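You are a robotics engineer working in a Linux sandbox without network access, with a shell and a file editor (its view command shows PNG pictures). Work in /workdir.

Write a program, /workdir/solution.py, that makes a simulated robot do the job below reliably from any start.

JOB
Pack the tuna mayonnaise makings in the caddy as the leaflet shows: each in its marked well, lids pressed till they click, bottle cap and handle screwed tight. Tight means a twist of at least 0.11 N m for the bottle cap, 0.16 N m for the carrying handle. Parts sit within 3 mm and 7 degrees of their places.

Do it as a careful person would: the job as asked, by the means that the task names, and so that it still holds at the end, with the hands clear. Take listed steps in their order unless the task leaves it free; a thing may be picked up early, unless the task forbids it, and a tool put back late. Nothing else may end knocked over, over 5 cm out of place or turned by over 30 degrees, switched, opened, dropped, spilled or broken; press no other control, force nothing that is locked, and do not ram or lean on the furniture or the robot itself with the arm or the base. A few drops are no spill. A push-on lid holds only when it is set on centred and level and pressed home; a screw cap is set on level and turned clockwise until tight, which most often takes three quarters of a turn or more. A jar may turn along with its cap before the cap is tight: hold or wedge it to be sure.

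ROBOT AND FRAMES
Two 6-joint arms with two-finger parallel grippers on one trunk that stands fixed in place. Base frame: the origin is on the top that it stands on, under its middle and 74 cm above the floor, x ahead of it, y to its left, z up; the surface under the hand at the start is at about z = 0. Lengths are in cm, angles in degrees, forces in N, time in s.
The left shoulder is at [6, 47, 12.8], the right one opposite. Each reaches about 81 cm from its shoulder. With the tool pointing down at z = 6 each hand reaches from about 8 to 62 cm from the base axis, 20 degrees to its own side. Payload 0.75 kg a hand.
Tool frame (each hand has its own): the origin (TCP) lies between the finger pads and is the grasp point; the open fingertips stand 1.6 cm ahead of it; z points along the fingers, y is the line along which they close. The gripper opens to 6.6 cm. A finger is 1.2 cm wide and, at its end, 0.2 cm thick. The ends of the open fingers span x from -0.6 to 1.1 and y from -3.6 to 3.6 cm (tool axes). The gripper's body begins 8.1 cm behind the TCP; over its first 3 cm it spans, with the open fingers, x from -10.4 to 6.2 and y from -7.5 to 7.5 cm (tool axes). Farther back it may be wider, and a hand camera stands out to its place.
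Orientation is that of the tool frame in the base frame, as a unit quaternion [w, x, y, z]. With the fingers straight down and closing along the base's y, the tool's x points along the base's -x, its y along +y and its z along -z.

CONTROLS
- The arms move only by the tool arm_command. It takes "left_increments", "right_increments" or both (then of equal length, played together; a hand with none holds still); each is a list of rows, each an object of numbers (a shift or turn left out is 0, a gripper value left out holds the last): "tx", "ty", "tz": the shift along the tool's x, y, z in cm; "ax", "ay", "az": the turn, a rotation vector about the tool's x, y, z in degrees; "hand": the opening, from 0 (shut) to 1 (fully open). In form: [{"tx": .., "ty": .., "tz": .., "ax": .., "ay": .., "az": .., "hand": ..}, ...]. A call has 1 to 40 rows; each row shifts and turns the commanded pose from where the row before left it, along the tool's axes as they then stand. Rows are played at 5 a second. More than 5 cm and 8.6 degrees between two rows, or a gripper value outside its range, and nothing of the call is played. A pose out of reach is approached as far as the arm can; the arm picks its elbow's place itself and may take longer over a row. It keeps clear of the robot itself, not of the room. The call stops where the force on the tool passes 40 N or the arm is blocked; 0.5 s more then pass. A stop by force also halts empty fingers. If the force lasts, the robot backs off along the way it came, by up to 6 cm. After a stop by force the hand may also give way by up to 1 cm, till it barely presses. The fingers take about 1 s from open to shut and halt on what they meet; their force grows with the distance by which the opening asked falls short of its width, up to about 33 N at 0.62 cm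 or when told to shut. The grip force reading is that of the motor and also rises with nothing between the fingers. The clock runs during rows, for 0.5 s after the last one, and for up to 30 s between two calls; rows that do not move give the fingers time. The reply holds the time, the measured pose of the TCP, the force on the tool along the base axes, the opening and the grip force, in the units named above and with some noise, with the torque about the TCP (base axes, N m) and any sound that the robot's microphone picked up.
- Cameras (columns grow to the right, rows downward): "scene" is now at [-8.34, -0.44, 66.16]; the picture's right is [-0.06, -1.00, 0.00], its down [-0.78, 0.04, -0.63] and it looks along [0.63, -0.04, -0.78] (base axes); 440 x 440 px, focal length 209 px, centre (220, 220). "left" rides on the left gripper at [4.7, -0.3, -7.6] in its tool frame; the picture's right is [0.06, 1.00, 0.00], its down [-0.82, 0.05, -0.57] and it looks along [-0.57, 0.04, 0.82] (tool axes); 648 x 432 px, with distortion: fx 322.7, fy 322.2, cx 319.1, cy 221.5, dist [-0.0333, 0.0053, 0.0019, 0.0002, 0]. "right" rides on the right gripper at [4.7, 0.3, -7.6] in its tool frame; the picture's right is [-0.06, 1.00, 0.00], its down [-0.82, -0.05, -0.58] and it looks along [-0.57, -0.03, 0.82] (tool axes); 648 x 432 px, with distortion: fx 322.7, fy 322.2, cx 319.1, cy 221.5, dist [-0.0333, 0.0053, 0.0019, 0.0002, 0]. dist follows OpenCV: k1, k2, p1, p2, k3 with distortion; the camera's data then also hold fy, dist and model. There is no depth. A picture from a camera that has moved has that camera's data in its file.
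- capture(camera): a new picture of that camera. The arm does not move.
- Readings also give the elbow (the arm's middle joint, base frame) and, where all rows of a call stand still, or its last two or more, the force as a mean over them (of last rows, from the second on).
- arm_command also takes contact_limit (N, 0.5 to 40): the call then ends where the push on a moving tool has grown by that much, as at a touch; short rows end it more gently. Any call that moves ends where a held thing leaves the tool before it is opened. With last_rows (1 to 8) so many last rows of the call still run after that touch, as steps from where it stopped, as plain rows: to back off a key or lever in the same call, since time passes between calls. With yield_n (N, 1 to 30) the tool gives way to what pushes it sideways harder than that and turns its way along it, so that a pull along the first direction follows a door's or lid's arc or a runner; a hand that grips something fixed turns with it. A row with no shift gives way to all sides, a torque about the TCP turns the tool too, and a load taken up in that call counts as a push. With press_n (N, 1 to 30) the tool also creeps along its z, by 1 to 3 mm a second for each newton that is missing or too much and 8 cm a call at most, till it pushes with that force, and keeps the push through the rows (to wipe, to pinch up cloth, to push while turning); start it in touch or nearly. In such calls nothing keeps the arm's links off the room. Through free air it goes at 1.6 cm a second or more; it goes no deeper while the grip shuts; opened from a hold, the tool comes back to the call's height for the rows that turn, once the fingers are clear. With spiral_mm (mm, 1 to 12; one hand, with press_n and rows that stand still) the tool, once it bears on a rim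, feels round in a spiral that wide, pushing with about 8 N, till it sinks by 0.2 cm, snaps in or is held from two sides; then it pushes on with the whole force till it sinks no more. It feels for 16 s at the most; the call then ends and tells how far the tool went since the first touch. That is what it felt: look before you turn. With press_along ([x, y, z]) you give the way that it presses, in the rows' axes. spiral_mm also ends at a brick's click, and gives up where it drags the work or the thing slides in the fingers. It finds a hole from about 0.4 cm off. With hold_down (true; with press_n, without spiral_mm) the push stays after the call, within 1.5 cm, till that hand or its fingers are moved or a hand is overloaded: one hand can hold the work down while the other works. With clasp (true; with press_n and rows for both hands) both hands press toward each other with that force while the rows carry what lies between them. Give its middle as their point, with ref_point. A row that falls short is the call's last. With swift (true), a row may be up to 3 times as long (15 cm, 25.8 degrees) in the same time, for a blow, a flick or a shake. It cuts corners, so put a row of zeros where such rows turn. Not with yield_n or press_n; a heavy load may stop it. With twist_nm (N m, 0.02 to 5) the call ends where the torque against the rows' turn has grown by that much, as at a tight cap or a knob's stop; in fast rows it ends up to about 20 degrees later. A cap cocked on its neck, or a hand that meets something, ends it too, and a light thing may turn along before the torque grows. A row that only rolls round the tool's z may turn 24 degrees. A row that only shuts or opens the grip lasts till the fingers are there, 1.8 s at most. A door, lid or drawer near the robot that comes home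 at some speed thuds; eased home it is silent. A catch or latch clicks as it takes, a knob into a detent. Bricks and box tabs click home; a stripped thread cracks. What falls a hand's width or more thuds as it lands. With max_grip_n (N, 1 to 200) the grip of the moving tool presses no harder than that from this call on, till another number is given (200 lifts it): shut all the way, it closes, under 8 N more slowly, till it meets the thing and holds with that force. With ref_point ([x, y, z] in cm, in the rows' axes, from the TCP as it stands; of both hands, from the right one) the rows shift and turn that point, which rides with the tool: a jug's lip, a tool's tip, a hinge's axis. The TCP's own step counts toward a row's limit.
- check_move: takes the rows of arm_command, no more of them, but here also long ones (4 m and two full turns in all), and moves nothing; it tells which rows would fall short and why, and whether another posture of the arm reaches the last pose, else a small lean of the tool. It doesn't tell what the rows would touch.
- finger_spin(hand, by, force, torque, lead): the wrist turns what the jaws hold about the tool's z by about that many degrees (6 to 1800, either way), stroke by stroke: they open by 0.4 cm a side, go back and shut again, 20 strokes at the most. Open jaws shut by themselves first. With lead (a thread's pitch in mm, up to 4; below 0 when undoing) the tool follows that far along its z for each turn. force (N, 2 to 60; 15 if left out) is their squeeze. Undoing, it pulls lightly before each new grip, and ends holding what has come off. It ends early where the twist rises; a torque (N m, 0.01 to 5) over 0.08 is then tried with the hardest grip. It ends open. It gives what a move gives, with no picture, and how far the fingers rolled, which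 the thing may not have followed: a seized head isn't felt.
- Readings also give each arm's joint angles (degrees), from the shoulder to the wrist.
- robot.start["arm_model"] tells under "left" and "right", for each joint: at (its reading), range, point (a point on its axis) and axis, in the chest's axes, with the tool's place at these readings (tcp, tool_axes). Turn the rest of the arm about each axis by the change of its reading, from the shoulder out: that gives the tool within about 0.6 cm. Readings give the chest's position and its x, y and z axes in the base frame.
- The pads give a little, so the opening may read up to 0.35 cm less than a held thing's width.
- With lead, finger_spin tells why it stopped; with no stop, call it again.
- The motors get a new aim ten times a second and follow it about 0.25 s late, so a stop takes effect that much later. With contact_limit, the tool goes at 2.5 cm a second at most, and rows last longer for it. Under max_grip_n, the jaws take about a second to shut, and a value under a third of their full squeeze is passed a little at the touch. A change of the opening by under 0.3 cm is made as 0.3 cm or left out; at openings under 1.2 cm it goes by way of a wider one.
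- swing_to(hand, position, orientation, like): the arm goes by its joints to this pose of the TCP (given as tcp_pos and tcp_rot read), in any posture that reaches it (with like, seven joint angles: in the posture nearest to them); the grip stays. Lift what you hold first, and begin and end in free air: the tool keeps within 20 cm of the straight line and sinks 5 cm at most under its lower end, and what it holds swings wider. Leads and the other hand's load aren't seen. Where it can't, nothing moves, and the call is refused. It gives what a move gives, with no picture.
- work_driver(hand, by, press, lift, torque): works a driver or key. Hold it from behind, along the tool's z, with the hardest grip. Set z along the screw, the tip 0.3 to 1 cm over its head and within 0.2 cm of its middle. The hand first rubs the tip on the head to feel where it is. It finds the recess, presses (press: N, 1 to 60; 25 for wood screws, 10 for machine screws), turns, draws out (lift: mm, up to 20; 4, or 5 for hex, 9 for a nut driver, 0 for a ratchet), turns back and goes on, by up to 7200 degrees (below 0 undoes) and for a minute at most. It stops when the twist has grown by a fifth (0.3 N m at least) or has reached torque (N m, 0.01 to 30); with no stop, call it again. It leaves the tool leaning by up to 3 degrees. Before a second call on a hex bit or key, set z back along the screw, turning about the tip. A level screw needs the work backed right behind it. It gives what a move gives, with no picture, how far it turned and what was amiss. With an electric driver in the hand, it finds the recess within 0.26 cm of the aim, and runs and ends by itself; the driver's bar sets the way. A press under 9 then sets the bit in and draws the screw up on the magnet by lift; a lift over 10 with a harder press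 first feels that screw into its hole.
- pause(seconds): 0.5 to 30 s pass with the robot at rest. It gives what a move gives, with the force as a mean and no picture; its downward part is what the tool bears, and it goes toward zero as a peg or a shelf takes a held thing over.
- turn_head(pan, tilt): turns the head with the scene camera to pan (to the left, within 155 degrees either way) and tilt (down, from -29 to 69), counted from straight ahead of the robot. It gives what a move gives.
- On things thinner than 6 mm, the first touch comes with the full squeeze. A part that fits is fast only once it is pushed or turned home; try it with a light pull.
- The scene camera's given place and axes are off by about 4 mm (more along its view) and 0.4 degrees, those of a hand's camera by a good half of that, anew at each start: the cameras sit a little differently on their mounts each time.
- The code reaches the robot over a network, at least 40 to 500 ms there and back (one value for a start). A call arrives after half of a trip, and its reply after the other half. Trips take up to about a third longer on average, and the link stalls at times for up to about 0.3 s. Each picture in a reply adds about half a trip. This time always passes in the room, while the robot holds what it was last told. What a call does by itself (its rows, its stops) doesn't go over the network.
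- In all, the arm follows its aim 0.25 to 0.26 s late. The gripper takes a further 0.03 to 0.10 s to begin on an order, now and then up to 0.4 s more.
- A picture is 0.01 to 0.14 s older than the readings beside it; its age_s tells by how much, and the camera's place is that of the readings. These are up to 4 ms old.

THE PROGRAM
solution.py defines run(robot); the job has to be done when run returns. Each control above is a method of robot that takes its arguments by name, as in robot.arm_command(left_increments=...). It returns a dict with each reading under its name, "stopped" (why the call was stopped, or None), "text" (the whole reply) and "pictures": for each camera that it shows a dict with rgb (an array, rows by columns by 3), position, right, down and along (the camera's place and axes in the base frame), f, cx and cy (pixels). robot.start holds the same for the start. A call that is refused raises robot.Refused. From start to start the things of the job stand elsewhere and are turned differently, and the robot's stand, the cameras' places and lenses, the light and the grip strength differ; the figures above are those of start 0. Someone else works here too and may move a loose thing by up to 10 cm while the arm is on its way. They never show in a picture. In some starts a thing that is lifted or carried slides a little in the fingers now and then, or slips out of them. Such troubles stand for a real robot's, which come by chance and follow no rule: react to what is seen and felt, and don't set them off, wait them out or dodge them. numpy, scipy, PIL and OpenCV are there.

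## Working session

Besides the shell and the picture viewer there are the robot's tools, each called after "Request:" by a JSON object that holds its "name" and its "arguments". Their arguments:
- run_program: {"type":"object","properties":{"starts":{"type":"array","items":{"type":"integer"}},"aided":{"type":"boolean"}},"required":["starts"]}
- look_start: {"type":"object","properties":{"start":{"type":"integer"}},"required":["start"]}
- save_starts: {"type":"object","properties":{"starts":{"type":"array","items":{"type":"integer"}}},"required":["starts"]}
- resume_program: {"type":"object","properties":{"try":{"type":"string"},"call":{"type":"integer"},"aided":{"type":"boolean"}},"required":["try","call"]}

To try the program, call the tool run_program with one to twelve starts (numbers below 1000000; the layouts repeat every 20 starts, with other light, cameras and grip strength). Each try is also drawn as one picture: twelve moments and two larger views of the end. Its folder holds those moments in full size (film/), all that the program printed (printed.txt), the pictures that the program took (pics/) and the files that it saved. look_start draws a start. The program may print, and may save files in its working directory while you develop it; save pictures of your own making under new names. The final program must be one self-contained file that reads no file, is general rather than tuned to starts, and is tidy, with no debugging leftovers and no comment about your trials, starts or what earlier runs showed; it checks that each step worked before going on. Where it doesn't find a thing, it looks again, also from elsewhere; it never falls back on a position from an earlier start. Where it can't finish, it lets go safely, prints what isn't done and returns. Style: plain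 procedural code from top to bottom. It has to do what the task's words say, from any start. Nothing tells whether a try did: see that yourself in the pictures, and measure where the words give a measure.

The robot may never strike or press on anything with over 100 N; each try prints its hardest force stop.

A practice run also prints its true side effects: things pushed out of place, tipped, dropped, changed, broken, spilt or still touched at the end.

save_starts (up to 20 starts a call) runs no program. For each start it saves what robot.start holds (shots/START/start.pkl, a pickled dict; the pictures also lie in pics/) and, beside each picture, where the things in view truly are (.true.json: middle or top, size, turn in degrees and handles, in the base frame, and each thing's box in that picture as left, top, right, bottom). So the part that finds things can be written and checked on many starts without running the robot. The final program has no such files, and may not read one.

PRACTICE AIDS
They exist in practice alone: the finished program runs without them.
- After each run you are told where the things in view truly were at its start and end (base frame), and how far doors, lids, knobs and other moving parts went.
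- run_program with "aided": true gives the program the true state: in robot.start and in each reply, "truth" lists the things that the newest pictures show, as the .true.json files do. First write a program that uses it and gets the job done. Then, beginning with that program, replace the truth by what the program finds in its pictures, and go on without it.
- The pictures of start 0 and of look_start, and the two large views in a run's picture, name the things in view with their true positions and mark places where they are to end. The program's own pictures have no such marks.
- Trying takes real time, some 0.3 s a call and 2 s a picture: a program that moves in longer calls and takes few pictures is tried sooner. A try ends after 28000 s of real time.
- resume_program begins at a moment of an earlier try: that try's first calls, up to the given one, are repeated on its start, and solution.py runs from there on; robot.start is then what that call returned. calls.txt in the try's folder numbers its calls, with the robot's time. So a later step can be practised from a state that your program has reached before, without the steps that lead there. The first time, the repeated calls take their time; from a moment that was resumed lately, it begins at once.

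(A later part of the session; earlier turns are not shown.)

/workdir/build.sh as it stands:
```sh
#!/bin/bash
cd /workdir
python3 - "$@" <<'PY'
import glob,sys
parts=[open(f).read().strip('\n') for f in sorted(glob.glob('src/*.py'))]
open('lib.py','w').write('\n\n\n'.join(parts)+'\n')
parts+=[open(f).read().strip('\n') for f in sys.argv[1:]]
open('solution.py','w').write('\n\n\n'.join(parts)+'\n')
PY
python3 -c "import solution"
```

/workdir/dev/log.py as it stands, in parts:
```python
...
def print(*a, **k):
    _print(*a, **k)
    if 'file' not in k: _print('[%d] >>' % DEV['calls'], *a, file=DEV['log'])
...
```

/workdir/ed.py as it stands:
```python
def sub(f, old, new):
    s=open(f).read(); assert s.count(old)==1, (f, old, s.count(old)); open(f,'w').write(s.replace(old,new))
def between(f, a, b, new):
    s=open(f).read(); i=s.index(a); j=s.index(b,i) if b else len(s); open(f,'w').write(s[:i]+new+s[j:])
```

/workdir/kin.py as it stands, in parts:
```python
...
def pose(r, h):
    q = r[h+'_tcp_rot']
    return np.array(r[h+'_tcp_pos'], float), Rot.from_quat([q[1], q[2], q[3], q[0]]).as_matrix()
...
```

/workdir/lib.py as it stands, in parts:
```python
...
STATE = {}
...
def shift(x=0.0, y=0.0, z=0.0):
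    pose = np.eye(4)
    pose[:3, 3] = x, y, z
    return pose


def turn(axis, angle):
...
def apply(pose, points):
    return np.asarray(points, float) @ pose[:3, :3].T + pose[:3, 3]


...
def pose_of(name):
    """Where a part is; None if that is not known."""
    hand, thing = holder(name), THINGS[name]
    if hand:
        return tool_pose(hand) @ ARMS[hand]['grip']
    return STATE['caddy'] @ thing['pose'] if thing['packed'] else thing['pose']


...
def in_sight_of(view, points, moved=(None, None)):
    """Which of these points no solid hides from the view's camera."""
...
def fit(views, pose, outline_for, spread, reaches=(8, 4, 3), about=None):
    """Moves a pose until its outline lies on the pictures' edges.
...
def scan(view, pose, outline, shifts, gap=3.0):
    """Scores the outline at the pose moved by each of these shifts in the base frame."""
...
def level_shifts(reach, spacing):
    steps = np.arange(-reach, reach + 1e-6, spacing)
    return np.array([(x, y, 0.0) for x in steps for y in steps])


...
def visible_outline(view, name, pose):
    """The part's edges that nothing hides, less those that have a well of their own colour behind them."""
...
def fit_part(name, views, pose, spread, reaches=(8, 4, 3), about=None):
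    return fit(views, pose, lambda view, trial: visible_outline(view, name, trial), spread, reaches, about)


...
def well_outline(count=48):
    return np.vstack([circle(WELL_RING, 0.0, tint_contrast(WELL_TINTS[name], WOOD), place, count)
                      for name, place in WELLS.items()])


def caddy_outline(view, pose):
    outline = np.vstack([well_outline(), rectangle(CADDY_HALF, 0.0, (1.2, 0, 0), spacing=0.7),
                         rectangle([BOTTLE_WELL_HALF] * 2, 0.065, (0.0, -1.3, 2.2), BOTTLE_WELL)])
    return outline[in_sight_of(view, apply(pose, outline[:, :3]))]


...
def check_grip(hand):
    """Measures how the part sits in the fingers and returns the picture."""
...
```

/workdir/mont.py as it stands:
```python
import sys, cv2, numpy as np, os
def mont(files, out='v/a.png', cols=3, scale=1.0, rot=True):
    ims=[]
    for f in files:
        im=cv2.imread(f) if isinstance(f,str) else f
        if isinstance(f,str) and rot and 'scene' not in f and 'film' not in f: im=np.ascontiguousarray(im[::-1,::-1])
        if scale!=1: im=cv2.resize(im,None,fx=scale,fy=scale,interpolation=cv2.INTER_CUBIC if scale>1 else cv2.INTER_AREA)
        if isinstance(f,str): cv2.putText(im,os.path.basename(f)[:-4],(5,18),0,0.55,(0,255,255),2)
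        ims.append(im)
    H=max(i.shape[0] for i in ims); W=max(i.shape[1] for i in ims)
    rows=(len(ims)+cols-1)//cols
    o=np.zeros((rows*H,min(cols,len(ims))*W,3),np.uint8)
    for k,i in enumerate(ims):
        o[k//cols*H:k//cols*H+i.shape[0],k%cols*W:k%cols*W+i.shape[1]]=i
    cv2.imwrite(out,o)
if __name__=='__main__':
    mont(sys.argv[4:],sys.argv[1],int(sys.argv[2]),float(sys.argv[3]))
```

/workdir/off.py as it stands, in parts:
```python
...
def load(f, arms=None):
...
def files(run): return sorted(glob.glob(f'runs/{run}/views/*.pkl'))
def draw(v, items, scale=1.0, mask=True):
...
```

Request:
{"name": "run_program", "arguments": {"starts": [100,101,103,104,106,107,108,109,110,112,115,116], "aided": true}}

```text
start 100: the program ran to its end; ended at 532 s after 194 calls; force stops 0; side effects: none; picture: runs/036_start100/film.png
truly, at the start (base frame, cm): red tomato pot middle [32.0, 16.0, 3.6], turned -90.0 degrees; yellow tuna pot middle [30.6, -39.3, 3.6], turned -165.0 degrees; green cucumber pot middle [35.1, 32.9, 3.6], turned 34.0 degrees; purple olive pot middle [29.5, -24.5, 3.6], turned 103.0 degrees; blue mayonnaise pot middle [40.0, 16.0, 3.6], turned -90.0 degrees; lemon juice bottle middle [58.0, 31.2, 2.1], turned -55.0 degrees; pot lid middle [40.0, -22.0, 1.8], turned -90.0 degrees; pot lid middle [41.9, -37.6, 1.8], turned 66.0 degrees; pot lid middle [44.3, 26.6, 1.8], turned 176.0 degrees; pot lid middle [48.2, 11.1, 1.8], turned -132.0 degrees; pot lid middle [42.2, -29.2, 1.8], turned -180.0 degrees; bottle cap middle [46.7, -17.8, 2.1], turned 120.0 degrees; carrying handle middle [47.8, -8.0, 2.3], turned -60.0 degrees; wooden caddy middle [31.8, -3.0, 3.4], turned -90.0 degrees; makings board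 middle [36.0, -3.0, 1.4], turned -90.0 degrees; caddy leaflet middle [63.0, -3.0, 13.3], turned -90.0 degrees
truly, at the end (base frame, cm): red tomato pot middle [32.0, 16.0, 3.6], turned -90.0 degrees; yellow tuna pot middle [30.6, -39.3, 3.6], turned -165.0 degrees; green cucumber pot middle [35.1, 32.9, 3.6], turned 34.0 degrees; purple olive pot middle [29.5, -24.5, 3.6], turned 103.0 degrees; blue mayonnaise pot middle [37.2, 5.6, 5.7], turned -107.0 degrees; lemon juice bottle middle [58.0, 31.2, 2.1], turned -55.0 degrees; pot lid middle [40.0, -22.0, 1.8], turned -90.0 degrees; pot lid middle [41.9, -37.6, 1.8], turned 66.0 degrees; pot lid middle [44.3, 26.6, 1.8], turned 176.0 degrees; pot lid middle [48.2, 11.1, 1.8], turned -132.0 degrees; pot lid middle [42.2, -29.2, 1.8], turned -180.0 degrees; bottle cap middle [46.7, -17.8, 2.1], turned 120.0 degrees; carrying handle middle [47.8, -8.0, 2.3], turned -60.0 degrees; small orange t-shirt middle [17.2, 71.8, 3.2], its own corners (two of the hem, then the upper outer ends) [[25.1, 72.3, 0.1], [17.9, 71.5, 0.1], [12.2, 81.7, 0.1], [22.6, 64.1, 0.1]], the middle of its top edge [8.8, 74.1, 0.5], 20% lying open; wooden caddy middle [31.7, -3.0, 3.4], turned -90.0 degrees
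Setback: the left hand was stopped in row 13 (left hand): the held thing left the tool; the commanded pose is now the measured one.
Setback: the mayonnaise is not where it was.
Setback: the mayonnaise is not where it was.
Setback: the mayonnaise is not where it was.
Setback: the mayonnaise is not where it was.
Setback: the mayonnaise is not where it was.
Setback: the mayonnaise is not where it was.
Setback: the mayonnaise is not where it was.
Not done: the mayonnaise pot in its well, the olive pot in its well, the cucumber pot in its well, the tuna pot in its well, the tomato pot in its well, the lid on the olive pot, the lid on the cucumber pot, the lid on the tomato pot, the lid on the mayonnaise pot, the lid on the tuna pot, the bottle in its well, the cap on the bottle, the handle on its stud.

start 101: the program ran to its end; ended at 1178 s after 551 calls; force stops 0; side effects: none; picture: runs/036_start101/film.png
truly, at the start (base frame, cm): red tomato pot middle [35.8, 34.0, 3.6], turned 33.0 degrees; yellow tuna pot middle [23.6, -21.8, 3.6], turned -69.0 degrees; green cucumber pot middle [49.4, 34.0, 3.6], turned -107.0 degrees; purple olive pot middle [29.8, -37.2, 3.6], turned -177.0 degrees; blue mayonnaise pot middle [38.4, 14.5, 3.6], turned -161.0 degrees; lemon juice bottle middle [54.2, 26.6, 4.3], turned 103.0 degrees; pot lid middle [48.8, -32.1, 1.8], turned 156.0 degrees; pot lid middle [38.8, -38.3, 1.8], turned 8.0 degrees; pot lid middle [42.2, 25.5, 1.8], turned -153.0 degrees; pot lid middle [47.9, 11.1, 1.8], turned 8.0 degrees; pot lid middle [36.4, -29.9, 1.8], turned -93.0 degrees; bottle cap middle [32.4, -21.4, 2.1], turned -26.0 degrees; carrying handle middle [47.4, 1.7, 2.4], turned -106.0 degrees; wooden caddy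 middle [31.7, -3.0, 3.4], turned -90.0 degrees; makings board middle [36.0, -3.0, 1.4], turned -90.0 degrees; caddy leaflet middle [63.0, -3.0, 13.3], turned -90.0 degrees
truly, at the end (base frame, cm): red tomato pot middle [27.6, 5.4, 4.8], turned -8.0 degrees; yellow tuna pot middle [27.6, -3.2, 4.8], turned -71.0 degrees; green cucumber pot middle [27.5, -11.7, 4.8], turned -157.0 degrees; purple olive pot middle [37.8, 5.3, 4.8], turned -7.0 degrees; blue mayonnaise pot middle [37.7, -3.1, 4.8], turned -172.0 degrees; lemon juice bottle middle [37.7, -11.6, 6.7], turned -3.0 degrees; pot lid middle [37.7, -3.1, 7.0], turned -165.0 degrees; pot lid middle [27.6, -3.2, 7.0], turned 57.0 degrees; pot lid middle [37.8, 5.3, 7.0], turned -175.0 degrees; pot lid middle [27.6, 5.4, 7.0], turned 28.0 degrees; pot lid middle [27.5, -11.7, 7.0], turned -64.0 degrees; bottle cap middle [37.7, -11.6, 10.5], turned -8.0 degrees; carrying handle middle [32.6, -7.3, 10.9], turned 64.0 degrees; small orange t-shirt middle [17.2, 71.8, 3.2], its own corners (two of the hem, then the upper outer ends) [[25.1, 72.3, 0.1], [17.9, 71.5, 0.1], [12.3, 81.7, 0.1], [22.7, 64.1, 0.1]], the middle of its top edge [8.8, 74.1, 0.5], 20% lying open; wooden caddy middle [31.8, -3.1, 3.4], turned -90.0 degrees
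The caddy is packed.

start 103: the program ran to its end; ended at 1165 s after 554 calls; force stops 0; side effects: none; picture: runs/036_start103/film.png
truly, at the start (base frame, cm): red tomato pot middle [32.0, 16.0, 3.6], turned -90.0 degrees; yellow tuna pot middle [28.0, -21.3, 3.6], turned 0.0 degrees; green cucumber pot middle [37.5, 33.7, 3.6], turned 63.0 degrees; purple olive pot middle [32.5, -39.5, 3.6], turned -148.0 degrees; blue mayonnaise pot middle [48.9, 31.2, 3.6], turned -92.0 degrees; lemon juice bottle middle [46.7, 3.6, 5.5], turned -61.0 degrees; pot lid middle [40.0, -22.0, 1.8], turned -90.0 degrees; pot lid middle [42.3, -37.4, 1.8], turned -113.0 degrees; pot lid middle [34.9, 23.7, 1.8], turned 159.0 degrees; pot lid middle [53.3, 23.0, 1.2], turned 99.0 degrees; pot lid middle [33.7, -30.8, 1.8], turned 1.0 degrees; bottle cap middle [49.0, -39.7, 2.1], turned -178.0 degrees; carrying handle middle [46.0, -8.8, 2.5], turned 8.0 degrees; wooden caddy middle [31.7, -3.0, 3.4], turned -90.0 degrees; makings board middle [36.0, -3.0, 1.4], turned -90.0 degrees; caddy leaflet middle [62.6, -5.8, 13.3], turned -91.0 degrees
truly, at the end (base frame, cm): red tomato pot middle [27.4, 5.4, 4.8], turned -99.0 degrees; yellow tuna pot middle [27.4, -3.2, 4.8], turned 10.0 degrees; green cucumber pot middle [27.3, -11.8, 4.8], turned 13.0 degrees; purple olive pot middle [37.7, 5.1, 4.8], turned 12.0 degrees; blue mayonnaise pot middle [37.6, -3.4, 4.8], turned -135.0 degrees; lemon juice bottle middle [37.5, -11.8, 6.7], turned -3.0 degrees; pot lid middle [37.6, -3.4, 7.0], turned -91.0 degrees; pot lid middle [27.4, -3.2, 7.0], turned -105.0 degrees; pot lid middle [37.7, 5.1, 7.0], turned 167.0 degrees; pot lid middle [27.4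, 5.4, 7.0], turned 58.0 degrees; pot lid middle [27.3, -11.8, 7.0], turned 42.0 degrees; bottle cap middle [37.5, -11.8, 10.5], turned -139.0 degrees; carrying handle middle [32.4, -7.5, 10.9], turned 54.0 degrees; small orange t-shirt middle [17.2, 71.8, 3.2], its own corners (two of the hem, then the upper outer ends) [[25.1, 72.3, 0.1], [17.9, 71.5, 0.1], [12.3, 81.7, 0.1], [22.7, 64.1, 0.1]], the middle of its top edge [8.8, 74.1, 0.5], 20% lying open
Setback: the olive is not where it was.
The caddy is packed.

start 104: the program ran to its end; ended at 891 s after 358 calls; force stops 0; side effects: none; picture: runs/036_start104/film.png
truly, at the start (base frame, cm): red tomato pot middle [28.2, 17.8, 3.6], turned 96.0 degrees; yellow tuna pot middle [26.2, -23.8, 3.6], turned 162.0 degrees; green cucumber pot middle [31.7, 31.4, 3.6], turned 141.0 degrees; purple olive pot middle [26.6, -33.7, 3.6], turned -5.0 degrees; blue mayonnaise pot middle [35.5, 18.0, 3.6], turned -170.0 degrees; lemon juice bottle middle [46.9, 28.9, 5.5], turned 71.0 degrees; pot lid middle [39.9, -39.9, 1.8], turned 122.0 degrees; pot lid middle [49.5, -34.7, 1.8], turned -110.0 degrees; pot lid middle [40.0, 25.0, 1.8], turned -90.0 degrees; pot lid middle [56.0, 24.6, 0.6], turned 104.0 degrees; pot lid middle [48.7, -20.6, 1.8], turned -77.0 degrees; bottle cap middle [37.8, -24.3, 2.1], turned -174.0 degrees; carrying handle middle [46.4, -0.4, 2.5], turned 112.0 degrees; wooden caddy middle [31.7, -3.0, 3.4], turned -90.0 degrees; makings board middle [36.0, -3.0, 1.4], turned -90.0 degrees; caddy leaflet middle [63.0, -3.0, 13.3], turned -90.0 degrees
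truly, at the end (base frame, cm): red tomato pot middle [28.2, 17.8, 3.6], turned 96.0 degrees; yellow tuna pot middle [26.2, -23.8, 3.6], turned 162.0 degrees; green cucumber pot middle [31.7, 31.4, 3.6], turned 141.0 degrees; purple olive pot middle [26.6, -33.7, 3.6], turned -5.0 degrees; blue mayonnaise pot middle [35.5, 18.0, 3.6], turned -170.0 degrees; lemon juice bottle middle [46.9, 28.9, 5.5], turned 71.0 degrees; pot lid middle [39.9, -39.9, 1.8], turned 122.0 degrees; pot lid middle [49.5, -34.7, 1.8], turned -110.0 degrees; pot lid middle [40.0, 25.0, 1.8], turned -90.0 degrees; pot lid middle [56.0, 24.6, 0.6], turned 104.0 degrees; pot lid middle [48.7, -20.6, 1.8], turned -77.0 degrees; bottle cap middle [37.8, -24.3, 2.1], turned -174.0 degrees; carrying handle middle [46.4, -0.4, 2.5], turned 112.0 degrees; small orange t-shirt middle [17.2, 71.8, 3.2], its own corners (two of the hem, then the upper outer ends) [[25.1, 72.3, 0.1], [17.9, 71.5, 0.1], [12.3, 81.7, 0.1], [22.7, 64.1, 0.1]], the middle of its top edge [8.8, 74.1, 0.5], 20% lying open; wooden caddy middle [31.7, -3.0, 3.4], turned -90.0 degrees
Setback: the right hand could not be calibrated on the caddy.
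Setback: the right hand could not be calibrated on the caddy.
Setback: the right hand could not be calibrated on the caddy.
Setback: the right hand could not be calibrated on the caddy.
Setback: the right hand could not be calibrated on the caddy.
Setback: the right hand could not be calibrated on the caddy.
Setback: the right hand could not be calibrated on the caddy.
Setback: the right hand could not be calibrated on the caddy.
Not done: finding the caddy and the parts, the mayonnaise pot in its well, the olive pot in its well, the cucumber pot in its well, the tuna pot in its well, the tomato pot in its well, the lid on the olive pot, the lid on the cucumber pot, the lid on the tomato pot, the lid on the mayonnaise pot, the lid on the tuna pot, the bottle in its well, the cap on the bottle, the handle on its stud.

start 106: the program ran to its end; ended at 1062 s after 542 calls; force stops 0; side effects: none; picture: runs/036_start106/film.png
truly, at the start (base frame, cm): red tomato pot middle [31.6, 18.2, 3.6], turned 84.0 degrees; yellow tuna pot middle [24.5, -31.3, 3.6], turned -71.0 degrees; green cucumber pot middle [45.2, 34.2, 3.6], turned -39.0 degrees; purple olive pot middle [36.8, -39.9, 3.6], turned -44.0 degrees; blue mayonnaise pot middle [33.1, 30.8, 3.6], turned -84.0 degrees; lemon juice bottle middle [49.1, 2.2, 5.5], turned -88.0 degrees; pot lid middle [48.6, -39.3, 1.8], turned 131.0 degrees; pot lid middle [28.0, -22.6, 1.8], turned 120.0 degrees; pot lid middle [40.0, 25.0, 1.8], turned -90.0 degrees; pot lid middle [55.9, 27.5, 0.6], turned -32.0 degrees; pot lid middle [45.4, -30.1, 1.8], turned -63.0 degrees; bottle cap middle [35.8, -29.2, 2.1], turned 169.0 degrees; carrying handle middle [45.3, -7.9, 2.5], turned -110.0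 degrees; wooden caddy middle [31.7, -3.0, 3.4], turned -90.0 degrees; makings board middle [36.0, -3.0, 1.4], turned -90.0 degrees; caddy leaflet middle [63.0, -3.0, 13.3], turned -90.0 degrees
truly, at the end (base frame, cm): red tomato pot middle [27.5, 5.4, 4.8], turned 74.0 degrees; yellow tuna pot middle [27.5, -2.9, 4.8], turned -43.0 degrees; green cucumber pot middle [27.5, -11.5, 4.8], turned -90.0 degrees; purple olive pot middle [37.7, 5.5, 4.8], turned 4.0 degrees; blue mayonnaise pot middle [37.7, -3.1, 4.8], turned -114.0 degrees; lemon juice bottle middle [37.6, -11.6, 6.7], turned -93.0 degrees; pot lid middle [27.5, -11.5, 7.0], turned -179.0 degrees; pot lid middle [27.5, 5.4, 7.0], turned 141.0 degrees; pot lid middle [37.7, 5.5, 7.0], turned -111.0 degrees; pot lid middle [27.5, -2.9, 7.0], turned -123.0 degrees; pot lid middle [37.7, -3.1, 7.0], turned -35.0 degrees; bottle cap middle [37.6, -11.6, 10.5], turned -176.0 degrees; carrying handle middle [32.6, -7.3, 10.9], turned 92.0 degrees; small orange t-shirt middle [17.2, 71.8, 3.2], its own corners (two of the hem, then the upper outer ends) [[25.1, 72.3, 0.1], [17.9, 71.5, 0.1], [12.3, 81.7, 0.1], [22.7, 64.1, 0.1]], the middle of its top edge [8.8, 74.1, 0.5], 20% lying open; wooden caddy middle [31.7, -3.0, 3.4], turned -90.0 degrees
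The caddy is packed.

start 107: the program ran to its end; ended at 1156 s after 551 calls; force stops 0; side effects: none; picture: runs/036_start107/film.png
truly, at the start (base frame, cm): red tomato pot middle [32.0, 16.0, 3.6], turned -90.0 degrees; yellow tuna pot middle [26.0, -22.0, 3.6], turned 18.0 degrees; green cucumber pot middle [28.3, 24.1, 3.6], turned 87.0 degrees; purple olive pot middle [42.6, -38.7, 3.6], turned 95.0 degrees; blue mayonnaise pot middle [37.2, 25.5, 3.6], turned -86.0 degrees; lemon juice bottle middle [54.7, 26.6, 4.3], turned 123.0 degrees; pot lid middle [23.5, -31.7, 1.8], turned 100.0 degrees; pot lid middle [51.3, -33.2, 1.7], turned -157.0 degrees; pot lid middle [45.2, 27.7, 1.8], turned -133.0 degrees; pot lid middle [47.7, -3.0, 1.8], turned -114.0 degrees; pot lid middle [36.6, -26.4, 1.8], turned -116.0 degrees; bottle cap middle [30.0, -32.1, 2.1], turned 3.0 degrees; carrying handle middle [47.1, -11.8, 2.5], turned 50.0 degrees; wooden caddy middle [31.7, -3.0, 3.4], turned -90.0 degrees; makings board middle [36.0, -3.0, 1.4], turned -90.0 degrees; caddy leaflet middle [63.2, -3.6, 13.3], turned -90.0 degrees
truly, at the end (base frame, cm): red tomato pot middle [27.6, 5.3, 4.8], turned -102.0 degrees; yellow tuna pot middle [27.5, -3.3, 4.8], turned 38.0 degrees; green cucumber pot middle [27.4, -11.6, 4.8], turned 66.0 degrees; purple olive pot middle [37.8, 5.1, 4.8], turned 144.0 degrees; blue mayonnaise pot middle [37.6, -3.4, 4.8], turned -117.0 degrees; lemon juice bottle middle [37.6, -11.9, 6.7], turned 87.0 degrees; pot lid middle [37.6, -3.4, 7.0], turned 105.0 degrees; pot lid middle [27.6, 5.3, 7.0], turned -100.0 degrees; pot lid middle [37.8, 5.1, 7.0], turned -164.0 degrees; pot lid middle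 [27.5, -3.3, 7.0], turned -94.0 degrees; pot lid middle [27.4, -11.6, 7.0], turned -89.0 degrees; bottle cap middle [37.6, -11.9, 10.5], turned 20.0 degrees; carrying handle middle [32.5, -7.5, 10.9], turned 63.0 degrees; small orange t-shirt middle [17.2, 71.8, 3.2], its own corners (two of the hem, then the upper outer ends) [[25.1, 72.3, 0.1], [17.9, 71.5, 0.1], [12.3, 81.7, 0.1], [22.7, 64.1, 0.1]], the middle of its top edge [8.8, 74.1, 0.5], 20% lying open; wooden caddy middle [31.7, -3.3, 3.4], turned -91.0 degrees
The caddy is packed.

start 108: the program ran to its end; ended at 1132 s after 596 calls; force stops 0; side effects: none; picture: runs/036_start108/film.png
truly, at the start (base frame, cm): red tomato pot middle [32.1, 31.4, 3.6], turned -178.0 degrees; yellow tuna pot middle [28.8, -24.5, 3.6], turned -123.0 degrees; green cucumber pot middle [29.6, 15.4, 3.6], turned -44.0 degrees; purple olive pot middle [23.7, -33.4, 3.6], turned 130.0 degrees; blue mayonnaise pot middle [48.0, 26.7, 3.6], turned 127.0 degrees; lemon juice bottle middle [39.6, 27.0, 5.5], turned -59.0 degrees; pot lid middle [40.0, -22.0, 1.8], turned -90.0 degrees; pot lid middle [38.9, -34.0, 1.8], turned 29.0 degrees; pot lid middle [47.1, 8.3, 1.8], turned 16.0 degrees; pot lid middle [44.3, 18.9, 1.8], turned 173.0 degrees; pot lid middle [47.8, -22.0, 1.8], turned -90.0 degrees; bottle cap middle [50.3, -33.1, 2.1], turned 88.0 degrees; carrying handle middle [48.4, -6.2, 2.4], turned 22.0 degrees; wooden caddy middle [31.7, -3.0, 3.4], turned -90.0 degrees; makings board middle [36.0, -3.0, 1.4], turned -90.0 degrees; caddy leaflet middle [63.0, -3.0, 13.3], turned -90.0 degrees
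truly, at the end (base frame, cm): red tomato pot middle [27.8, 5.3, 4.8], turned 151.0 degrees; yellow tuna pot middle [27.6, -3.2, 4.8], turned -105.0 degrees; green cucumber pot middle [27.5, -11.7, 4.8], turned -65.0 degrees; purple olive pot middle [38.0, 5.2, 4.8], turned 20.0 degrees; blue mayonnaise pot middle [37.8, -3.3, 4.8], turned 96.0 degrees; lemon juice bottle middle [37.8, -11.8, 6.7], turned -3.0 degrees; pot lid middle [27.6, -3.2, 7.0], turned -81.0 degrees; pot lid middle [27.5, -11.7, 7.0], turned 69.0 degrees; pot lid middle [27.8, 5.3, 7.0], turned -26.0 degrees; pot lid middle [38.0, 5.2, 7.0], turned 162.0 degrees; pot lid middle [37.8, -3.3, 7.0], turned -64.0 degrees; bottle cap middle [37.8, -11.8, 10.5], turned 119.0 degrees; carrying handle middle [32.7, -7.4, 10.9], turned 148.0 degrees; small orange t-shirt middle [17.2, 71.8, 3.2], its own corners (two of the hem, then the upper outer ends) [[25.1, 72.3, 0.1], [17.9, 71.5, 0.1], [12.3, 81.7, 0.1], [22.7, 64.1, 0.1]], the middle of its top edge [8.8, 74.1, 0.5], 20% lying open; wooden caddy middle [31.9, -3.2, 3.4], turned -91.0 degrees
Setback: the right hand was stopped in row 4 (right hand): the held thing left the tool; the commanded pose is now the measured one.
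Setback: the left hand was stopped in row 1 (left hand): the held thing left the tool; the commanded pose is now the measured one.
The caddy is packed.

start 109: the program ran to its end; ended at 1044 s after 543 calls; force stops 0; side effects: none; picture: runs/036_start109/film.png
truly, at the start (base frame, cm): red tomato pot middle [49.8, 33.2, 3.6], turned 71.0 degrees; yellow tuna pot middle [35.0, -33.1, 3.6], turned -77.0 degrees; green cucumber pot middle [37.4, 34.1, 3.6], turned 130.0 degrees; purple olive pot middle [22.2, -28.1, 3.6], turned -46.0 degrees; blue mayonnaise pot middle [33.9, 14.5, 3.6], turned -105.0 degrees; lemon juice bottle middle [47.6, 17.7, 5.5], turned 31.0 degrees; pot lid middle [45.3, -32.7, 1.8], turned 174.0 degrees; pot lid middle [25.0, -37.7, 1.8], turned 170.0 degrees; pot lid middle [47.6, -0.2, 1.8], turned 164.0 degrees; pot lid middle [48.6, 10.5, 1.8], turned -178.0 degrees; pot lid middle [47.8, -22.0, 1.8], turned -90.0 degrees; bottle cap middle [47.4, -39.2, 2.1], turned -3.0 degrees; carrying handle middle [48.6, -9.2, 2.4], turned -76.0 degrees; wooden caddy middle [31.8, -3.0, 3.4], turned -90.0 degrees; makings board middle [36.0, -3.0, 1.4], turned -90.0 degrees; caddy leaflet middle [63.0, -3.0, 13.3], turned -90.0 degrees
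truly, at the end (base frame, cm): red tomato pot middle [27.6, 5.3, 4.8], turned 32.0 degrees; yellow tuna pot middle [27.6, -3.2, 4.8], turned -48.0 degrees; green cucumber pot middle [27.5, -11.7, 4.8], turned 81.0 degrees; purple olive pot middle [37.7, 5.4, 4.8], turned -166.0 degrees; blue mayonnaise pot middle [37.8, -3.1, 4.8], turned -116.0 degrees; lemon juice bottle middle [37.7, -11.6, 6.7], turned -2.0 degrees; pot lid middle [27.5, -11.7, 7.0], turned -176.0 degrees; pot lid middle [37.8, -3.1, 7.0], turned -170.0 degrees; pot lid middle [27.6, -3.2, 7.0], turned 174.0 degrees; pot lid middle [37.7, 5.4, 7.0], turned -176.0 degrees; pot lid middle [27.6, 5.3, 7.0], turned -78.0 degrees; bottle cap middle [37.7, -11.6, 10.5], turned 41.0 degrees; carrying handle middle [32.6, -7.4, 10.9], turned 54.0 degrees; small orange t-shirt middle [17.2, 71.8, 3.2], its own corners (two of the hem, then the upper outer ends) [[25.1, 72.3, 0.1], [17.9, 71.5, 0.1], [12.2, 81.7, 0.1], [22.6, 64.1, 0.1]], the middle of its top edge [8.8, 74.1, 0.5], 20% lying open
The caddy is packed.

start 110: the program ran to its end; ended at 991 s after 539 calls; force stops 0; side effects: none; picture: runs/036_start110/film.png
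truly, at the start (base frame, cm): red tomato pot middle [30.0, 15.8, 3.6], turned 93.0 degrees; yellow tuna pot middle [47.4, -16.3, 3.6], turned 179.0 degrees; green cucumber pot middle [32.0, 25.0, 3.6], turned -90.0 degrees; purple olive pot middle [50.2, -37.2, 3.6], turned 73.0 degrees; blue mayonnaise pot middle [41.4, 18.0, 3.6], turned 20.0 degrees; lemon juice bottle middle [54.0, 28.5, 4.3], turned 64.0 degrees; pot lid middle [24.9, -21.6, 1.8], turned -165.0 degrees; pot lid middle [23.7, -36.0, 1.8], turned 163.0 degrees; pot lid middle [45.8, 31.7, 1.8], turned -115.0 degrees; pot lid middle [47.3, 7.3, 1.8], turned -153.0 degrees; pot lid middle [37.2, -40.2, 1.8], turned 144.0 degrees; bottle cap middle [39.6, -30.6, 2.1], turned 59.0 degrees; carrying handle middle [48.2, 15.3, 2.5], turned 115.0 degrees; wooden caddy middle [31.7, -3.0, 3.4], turned -90.0 degrees; makings board middle [36.0, -3.0, 1.4], turned -90.0 degrees; caddy leaflet middle [63.0, -3.0, 13.3], turned -90.0 degrees
truly, at the end (base frame, cm): red tomato pot middle [27.5, 5.3, 4.8], turned 85.0 degrees; yellow tuna pot middle [27.5, -3.0, 4.8], turned -162.0 degrees; green cucumber pot middle [27.5, -11.5, 4.8], turned -120.0 degrees; purple olive pot middle [37.7, 5.4, 4.8], turned 123.0 degrees; blue mayonnaise pot middle [37.7, -3.2, 4.8], turned 0.0 degrees; lemon juice bottle middle [37.7, -11.6, 6.7], turned -2.0 degrees; pot lid middle [27.5, -11.5, 7.0], turned -165.0 degrees; pot lid middle [37.7, -3.2, 7.0], turned -177.0 degrees; pot lid middle [37.7, 5.4, 7.0], turned -127.0 degrees; pot lid middle [27.5, -3.0, 7.0], turned 97.0 degrees; pot lid middle [27.5, 5.3, 7.0], turned -156.0 degrees; bottle cap middle [37.7, -11.6, 10.5], turned 76.0 degrees; carrying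 handle middle [32.6, -7.3, 10.9], turned 108.0 degrees; small orange t-shirt middle [17.2, 71.8, 3.2], its own corners (two of the hem, then the upper outer ends) [[25.1, 72.3, 0.1], [17.9, 71.5, 0.1], [12.3, 81.7, 0.1], [22.7, 64.1, 0.1]], the middle of its top edge [8.8, 74.1, 0.5], 20% lying open; wooden caddy middle [31.7, -3.1, 3.4], turned -90.0 degrees
The caddy is packed.

start 112: the program ran to its end; ended at 1274 s after 569 calls; force stops 0; side effects: none; picture: runs/036_start112/film.png
truly, at the start (base frame, cm): red tomato pot middle [32.0, 16.0, 3.6], turned -90.0 degrees; yellow tuna pot middle [40.2, -22.3, 3.6], turned 23.0 degrees; green cucumber pot middle [32.7, 29.1, 3.6], turned -176.0 degrees; purple olive pot middle [29.3, -27.3, 3.6], turned -58.0 degrees; blue mayonnaise pot middle [40.0, 16.0, 3.6], turned -90.0 degrees; lemon juice bottle middle [44.4, 32.2, 5.5], turned 131.0 degrees; pot lid middle [51.4, -34.2, 1.7], turned -4.0 degrees; pot lid middle [28.0, -35.8, 1.8], turned 96.0 degrees; pot lid middle [52.5, 31.5, 1.4], turned 99.0 degrees; pot lid middle [48.2, 3.6, 1.8], turned 66.0 degrees; pot lid middle [48.3, -19.5, 1.8], turned -175.0 degrees; bottle cap middle [42.7, -40.8, 2.1], turned 162.0 degrees; carrying handle middle [47.7, -5.0, 2.4], turned -116.0 degrees; wooden caddy middle [31.7, -3.0, 3.4], turned -90.0 degrees; makings board middle [36.0, -3.0, 1.4], turned -90.0 degrees; caddy leaflet middle [63.0, -3.0, 13.3], turned -90.0 degrees
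truly, at the end (base frame, cm): red tomato pot middle [27.5, 5.4, 4.8], turned -100.0 degrees; yellow tuna pot middle [27.5, -2.9, 4.8], turned 43.0 degrees; green cucumber pot middle [27.6, -11.5, 4.8], turned 143.0 degrees; purple olive pot middle [37.8, 5.5, 4.8], turned -38.0 degrees; blue mayonnaise pot middle [37.7, -3.1, 4.8], turned -110.0 degrees; lemon juice bottle middle [37.7, -11.5, 6.7], turned 178.0 degrees; pot lid middle [27.5, 5.4, 7.0], turned 57.0 degrees; pot lid middle [37.7, -3.1, 7.0], turned 116.0 degrees; pot lid middle [37.8, 5.5, 7.0], turned 70.0 degrees; pot lid middle [27.5, -2.9, 7.0], turned 33.0 degrees; pot lid middle [27.6, -11.5, 7.0], turned -163.0 degrees; bottle cap middle [37.7, -11.5, 10.5], turned -143.0 degrees; carrying handle middle [32.6, -7.3, 10.9], turned 20.0 degrees; small orange t-shirt middle [17.2, 71.8, 3.2], its own corners (two of the hem, then the upper outer ends) [[25.1, 72.3, 0.1], [17.9, 71.5, 0.1], [12.3, 81.7, 0.1], [22.7, 64.1, 0.1]], the middle of its top edge [8.8, 74.1, 0.5], 20% lying open
Setback: the lid 1 is not where it was.
The caddy is packed.

start 115: the program ran to its end; ended at 1029 s after 513 calls; force stops 0; side effects: none; picture: runs/036_start115/film.png
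truly, at the start (base frame, cm): red tomato pot middle [37.0, 34.9, 3.6], turned 6.0 degrees; yellow tuna pot middle [24.0, -30.4, 3.6], turned -172.0 degrees; green cucumber pot middle [31.8, 18.4, 3.6], turned -73.0 degrees; purple olive pot middle [26.7, -21.4, 3.6], turned -132.0 degrees; blue mayonnaise pot middle [47.3, 2.2, 3.6], turned 74.0 degrees; lemon juice bottle middle [50.1, 31.8, 5.5], turned -139.0 degrees; pot lid middle [35.5, -21.2, 1.8], turned 124.0 degrees; pot lid middle [30.0, -40.7, 1.8], turned -63.0 degrees; pot lid middle [40.0, 25.0, 1.8], turned -90.0 degrees; pot lid middle [43.8, 15.1, 1.8], turned 159.0 degrees; pot lid middle [48.1, -24.6, 1.8], turned 56.0 degrees; bottle cap middle [31.9, -31.8, 2.1], turned 95.0 degrees; carrying handle middle [47.2, -10.0, 7.7], turned -90.0 degrees; wooden caddy middle [31.8, -3.0, 3.4], turned -90.0 degrees; makings board middle [36.0, -3.0, 1.4], turned -90.0 degrees; caddy leaflet middle [63.0, -3.0, 13.3], turned -90.0 degrees
truly, at the end (base frame, cm): red tomato pot middle [27.5, 5.5, 4.8], turned -34.0 degrees; yellow tuna pot middle [27.5, -3.1, 4.8], turned -151.0 degrees; green cucumber pot middle [27.6, -11.5, 4.8], turned -94.0 degrees; purple olive pot middle [37.7, 5.5, 4.8], turned -123.0 degrees; blue mayonnaise pot middle [37.8, -3.0, 4.8], turned 60.0 degrees; lemon juice bottle middle [37.7, -11.5, 6.7], turned -93.0 degrees; pot lid middle [27.6, -11.5, 7.0], turned 115.0 degrees; pot lid middle [27.5, -3.1, 7.0], turned 21.0 degrees; pot lid middle [37.7, 5.5, 7.0], turned -108.0 degrees; pot lid middle [27.5, 5.5, 7.0], turned 169.0 degrees; pot lid middle [37.8, -3.0, 7.0], turned 25.0 degrees; bottle cap middle [37.7, -11.5, 10.5], turned 115.0 degrees; carrying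 handle middle [32.6, -7.3, 10.9], turned -62.0 degrees; small orange t-shirt middle [17.2, 71.8, 3.2], its own corners (two of the hem, then the upper outer ends) [[25.1, 72.3, 0.1], [17.9, 71.5, 0.1], [12.2, 81.7, 0.1], [22.6, 64.1, 0.1]], the middle of its top edge [8.8, 74.1, 0.5], 20% lying open
The caddy is packed.

start 116: the program ran to its end; ended at 1512 s after 627 calls; force stops 0; side effects: none; picture: runs/036_start116/film.png
truly, at the start (base frame, cm): red tomato pot middle [29.5, 16.9, 3.6], turned -145.0 degrees; yellow tuna pot middle [29.4, -22.9, 3.6], turned 64.0 degrees; green cucumber pot middle [31.6, 30.4, 3.6], turned 129.0 degrees; purple olive pot middle [39.8, -30.3, 3.6], turned -1.0 degrees; blue mayonnaise pot middle [47.8, 2.5, 3.6], turned 166.0 degrees; lemon juice bottle middle [53.9, 26.6, 4.3], turned -176.0 degrees; pot lid middle [47.4, -39.4, 1.8], turned -94.0 degrees; pot lid middle [47.3, -30.0, 1.8], turned -8.0 degrees; pot lid middle [41.7, 24.7, 1.8], turned -109.0 degrees; pot lid middle [41.7, 14.8, 1.8], turned -179.0 degrees; pot lid middle [38.9, -39.2, 1.8], turned -47.0 degrees; bottle cap middle [46.8, -17.1, 2.1], turned 10.0 degrees; carrying handle middle [50.1, 12.2, 2.3], turned -27.0 degrees; wooden caddy middle [31.8, -3.0, 3.4], turned -90.0 degrees; makings board middle [36.0, -3.0, 1.4], turned -90.0 degrees; caddy leaflet middle [63.0, -3.0, 13.3], turned -90.0 degrees
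truly, at the end (base frame, cm): red tomato pot middle [27.6, 5.4, 4.8], turned -156.0 degrees; yellow tuna pot middle [27.5, -2.9, 4.8], turned 73.0 degrees; green cucumber pot middle [27.6, -11.5, 4.8], turned 88.0 degrees; purple olive pot middle [37.8, 5.5, 4.8], turned 29.0 degrees; blue mayonnaise pot middle [37.7, -3.0, 4.8], turned 157.0 degrees; lemon juice bottle middle [37.8, -11.5, 6.7], turned 178.0 degrees; pot lid middle [27.6, -11.5, 7.0], turned -43.0 degrees; pot lid middle [37.7, -3.0, 7.0], turned 27.0 degrees; pot lid middle [37.8, 5.5, 7.0], turned -130.0 degrees; pot lid middle [27.5, -2.9, 7.0], turned -179.0 degrees; pot lid middle [27.6, 5.4, 7.0], turned 13.0 degrees; bottle cap middle [37.8, -11.5, 10.5], turned 27.0 degrees; carrying handle middle [16.2, 2.5, 1.3], turned 143.0 degrees; small orange t-shirt middle [17.2, 71.8, 3.2], its own corners (two of the hem, then the upper outer ends) [[25.1, 72.3, 0.1], [17.9, 71.5, 0.1], [12.2, 81.7, 0.1], [22.6, 64.1, 0.1]], the middle of its top edge [8.8, 74.1, 0.5], 20% lying open; wooden caddy middle [31.8, -3.0, 3.4], turned -90.0 degrees
Setback: the bottle is not where it was.
Setback: the fingers did not shut on the handle as they should.
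Setback: the fingers did not shut on the handle as they should.
Setback: the fingers did not shut on the handle as they should.
Setback: the fingers did not shut on the handle as they should.
Setback: the fingers did not shut on the handle as they should.
Setback: the fingers did not shut on the handle as they should.
Setback: the fingers did not shut on the handle as they should.
Setback: the fingers did not shut on the handle as they should.
Setback: there is no free place for the handle.
Not done: the handle on its stud.
```

```bash
cd /workdir; grep -A24 "== screw_on handle" runs/036_start116/log.txt | cut -c1-140; cat > d9.py <<'EOF'
from off import *
import sys
ims=[]
for f in files('036_start104')[:22]:
    v=load(f)
    if v['hand']:
        r=None; pose=STATE['caddy']; shifts=level_shifts(4.0,0.3); best=(-1,None)
        for yaw in (-4,0,4):
            sc=scan(v,pose@turn('z',yaw),well_outline(24),shifts,gap=5.0)
            if sc.max()>best[0]: best=(sc.max(),shift(*shifts[sc.argmax()])@pose@turn('z',yaw))
        r=fit([v],best[1],caddy_outline,(2,2,2,5,5,5),(14,8,5,3,3))
        print(f[-8:-4],v['hand'],round(best[0],2),r['agree'],round(r['share'],2),end=' | ')
        if v['hand']=='right': ims.append(draw(v,[(r['pose'],caddy_outline(v,r['pose']))]))
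mont(ims[:2],cols=2)
EOF
python3 d9.py
```

```text
[473] == screw_on handle stud cpu 62 t 1029
[473] pick left handle lean 90
[477] look 79/0.86/0.86 handle true [50.1, 12.2, 2.2] t89 | err [-0.02  0.18 -0.23] tilt 89.8
[481] look 55/0.62/0.62 handle true [50.1, 12.2, 2.2] t89 | err [-0.02  0.22 -0.2 ] tilt 89.2
[483] squeeze 1.51 [-1.2, 1.1, 4.2] 31.1
[483] closed 1.51 q [ 36.3  48.9  51.    1.6  80.8 100. ]
[485] grip 31/0.78/0.00 handle true [49.8, 12.1, 4.2] t88 | err [-0.05  0.22 -0.22] tilt 88.6
[485] -- hand_over handle
[489] grip 20/0.51/0.00 handle true [14.7, 0.8, 9.3] t0 | err [ 0.05 -0.62  0.24] tilt 13.8
[500] squeeze 0.0 [-0.2, 4.3, 0.7] 21.1
[500] >> Setback: the fingers did not shut on the handle as they should.
[500] -- regroup
[503] -- end_hand_over
[506] -- hand_over handle
[509] grip 12/0.24/0.00 handle true [14.9, 0.6, 8.9] t14 | err [ 0.01 -0.69  0.15] tilt 18.8
[520] squeeze 0.0 [0.0, -2.9, -0.6] 22.8
[520] >> Setback: the fingers did not shut on the handle as they should.
[520] -- regroup
[523] -- end_hand_over
[526] -- hand_over handle
[537] squeeze 0.0 [0.8, 3.8, 0.8] 22.6
[537] >> Setback: the fingers did not shut on the handle as they should.
[537] -- regroup
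[538] -- end_hand_over
[541] -- hand_over handle
0005 left 0.71 284 0.96 | 0007 left 0.47 175 1.0 | 0009 left 0.62 214 0.99 | 0011 left 0.67 248 0.9 | 0013 left 0.61 204 0.9 | 0015 left 0.53 161 0.83 | 0017 left 0.52 215 0.95 | 0019 left 0.84 293 0.93 | 0022 right 0.68 56 0.86 | 0024 right 0.51 31 0.79 | 0026 right 0.55 66 1.0 | 0028 right 0.6 59 1.0 | 0030 right 0.39 53 0.34 | 0032 right 0.51 102 0.39 | 0034 right 0.36 75 0.38 | 0036 right 0.69 43 1.0 | 0038 right 0.76 86 0.96 | 0040 right 0.53 0 0.0 | 0042 right 0.54 44 0.98 | 0050 left 0.68 284 0.94 | 
```

View /workdir/v/a.png

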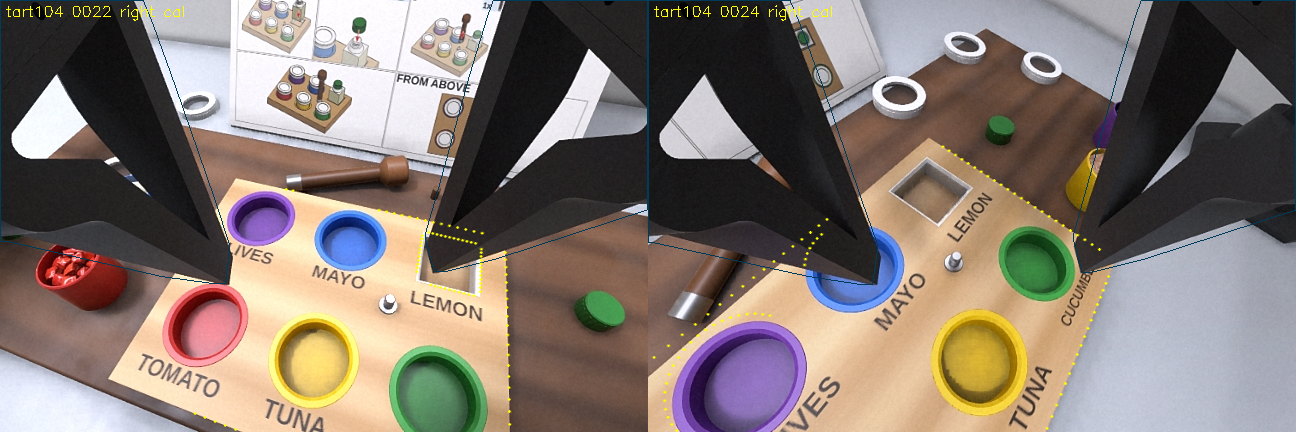

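```bash
cd /workdir && python3 - <<'EOF'
from ed import *
sub('src/60_calibrate.py',"def caddy_outline(view, pose):\n","def caddy_outline(view, _):\n")
sub('src/60_calibrate.py',"in_sight_of(view, apply(pose, outline[:, :3]))]","in_sight_of(view, apply(STATE['caddy'], outline[:, :3]))]")
EOF
./build.sh dev/log.py; python3 d9.py; ls runs/036_start116/views | awk '$1>"0484" && $1<"0521"' | tr '\n' ' '; cat > d10.py <<'EOF'
from off import *
import lib
ims=[]
for n in (485,489):
    v=load(f'runs/036_start116/views/{n:04d}.pkl'); hand=v['hand']; name='handle'; P=pose_of(name)
    lib.photograph=lambda h: v
    lib.check_grip(hand); Q=pose_of(name)
    ims.append(draw(v,[(P,visible_outline(v,name,P)),(Q,visible_outline(v,name,Q),(0,0,255))]))
for f in [f for f in files('036_start116') if 489<int(f[-8:-4])<521 and pickle.load(open(f,'rb'))['camera']=='right']:
    v=load(f); P=pose_of(name)
    r=fit_part(name,[v],P,(0.5, 0.5, 0.5, 2.0, 2.0,0),(20,10,4,3)); Q=r['pose']; print(r['agree'],r['share'])
    ims.append(draw(v,[(P,visible_outline(v,name,P)),(Q,visible_outline(v,name,Q),(0,0,255))]))
mont(ims,cols=2)
EOF
python3 d10.py
```

```text
0005 left 0.71 284 0.96 | 0007 left 0.47 175 1.0 | 0009 left 0.62 214 0.99 | 0011 left 0.67 248 0.9 | 0013 left 0.61 204 0.9 | 0015 left 0.53 161 0.83 | 0017 left 0.52 215 0.95 | 0019 left 0.84 293 0.93 | 0022 right 0.68 296 0.93 | 0024 right 0.51 253 0.94 | 0026 right 0.55 250 0.99 | 0028 right 0.6 288 0.95 | 0030 right 0.39 201 0.87 | 0032 right 0.51 245 0.9 | 0034 right 0.36 205 0.93 | 0036 right 0.69 275 0.87 | 0038 right 0.76 288 0.96 | 0040 right 0.53 245 0.84 | 0042 right 0.54 271 0.97 | 0050 left 0.68 284 0.94 | 0485.pkl 0489.pkl 0492.pkl 0509.pkl 0512.pkl 48 0.39344262295081966
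22 0.2268041237113402
```

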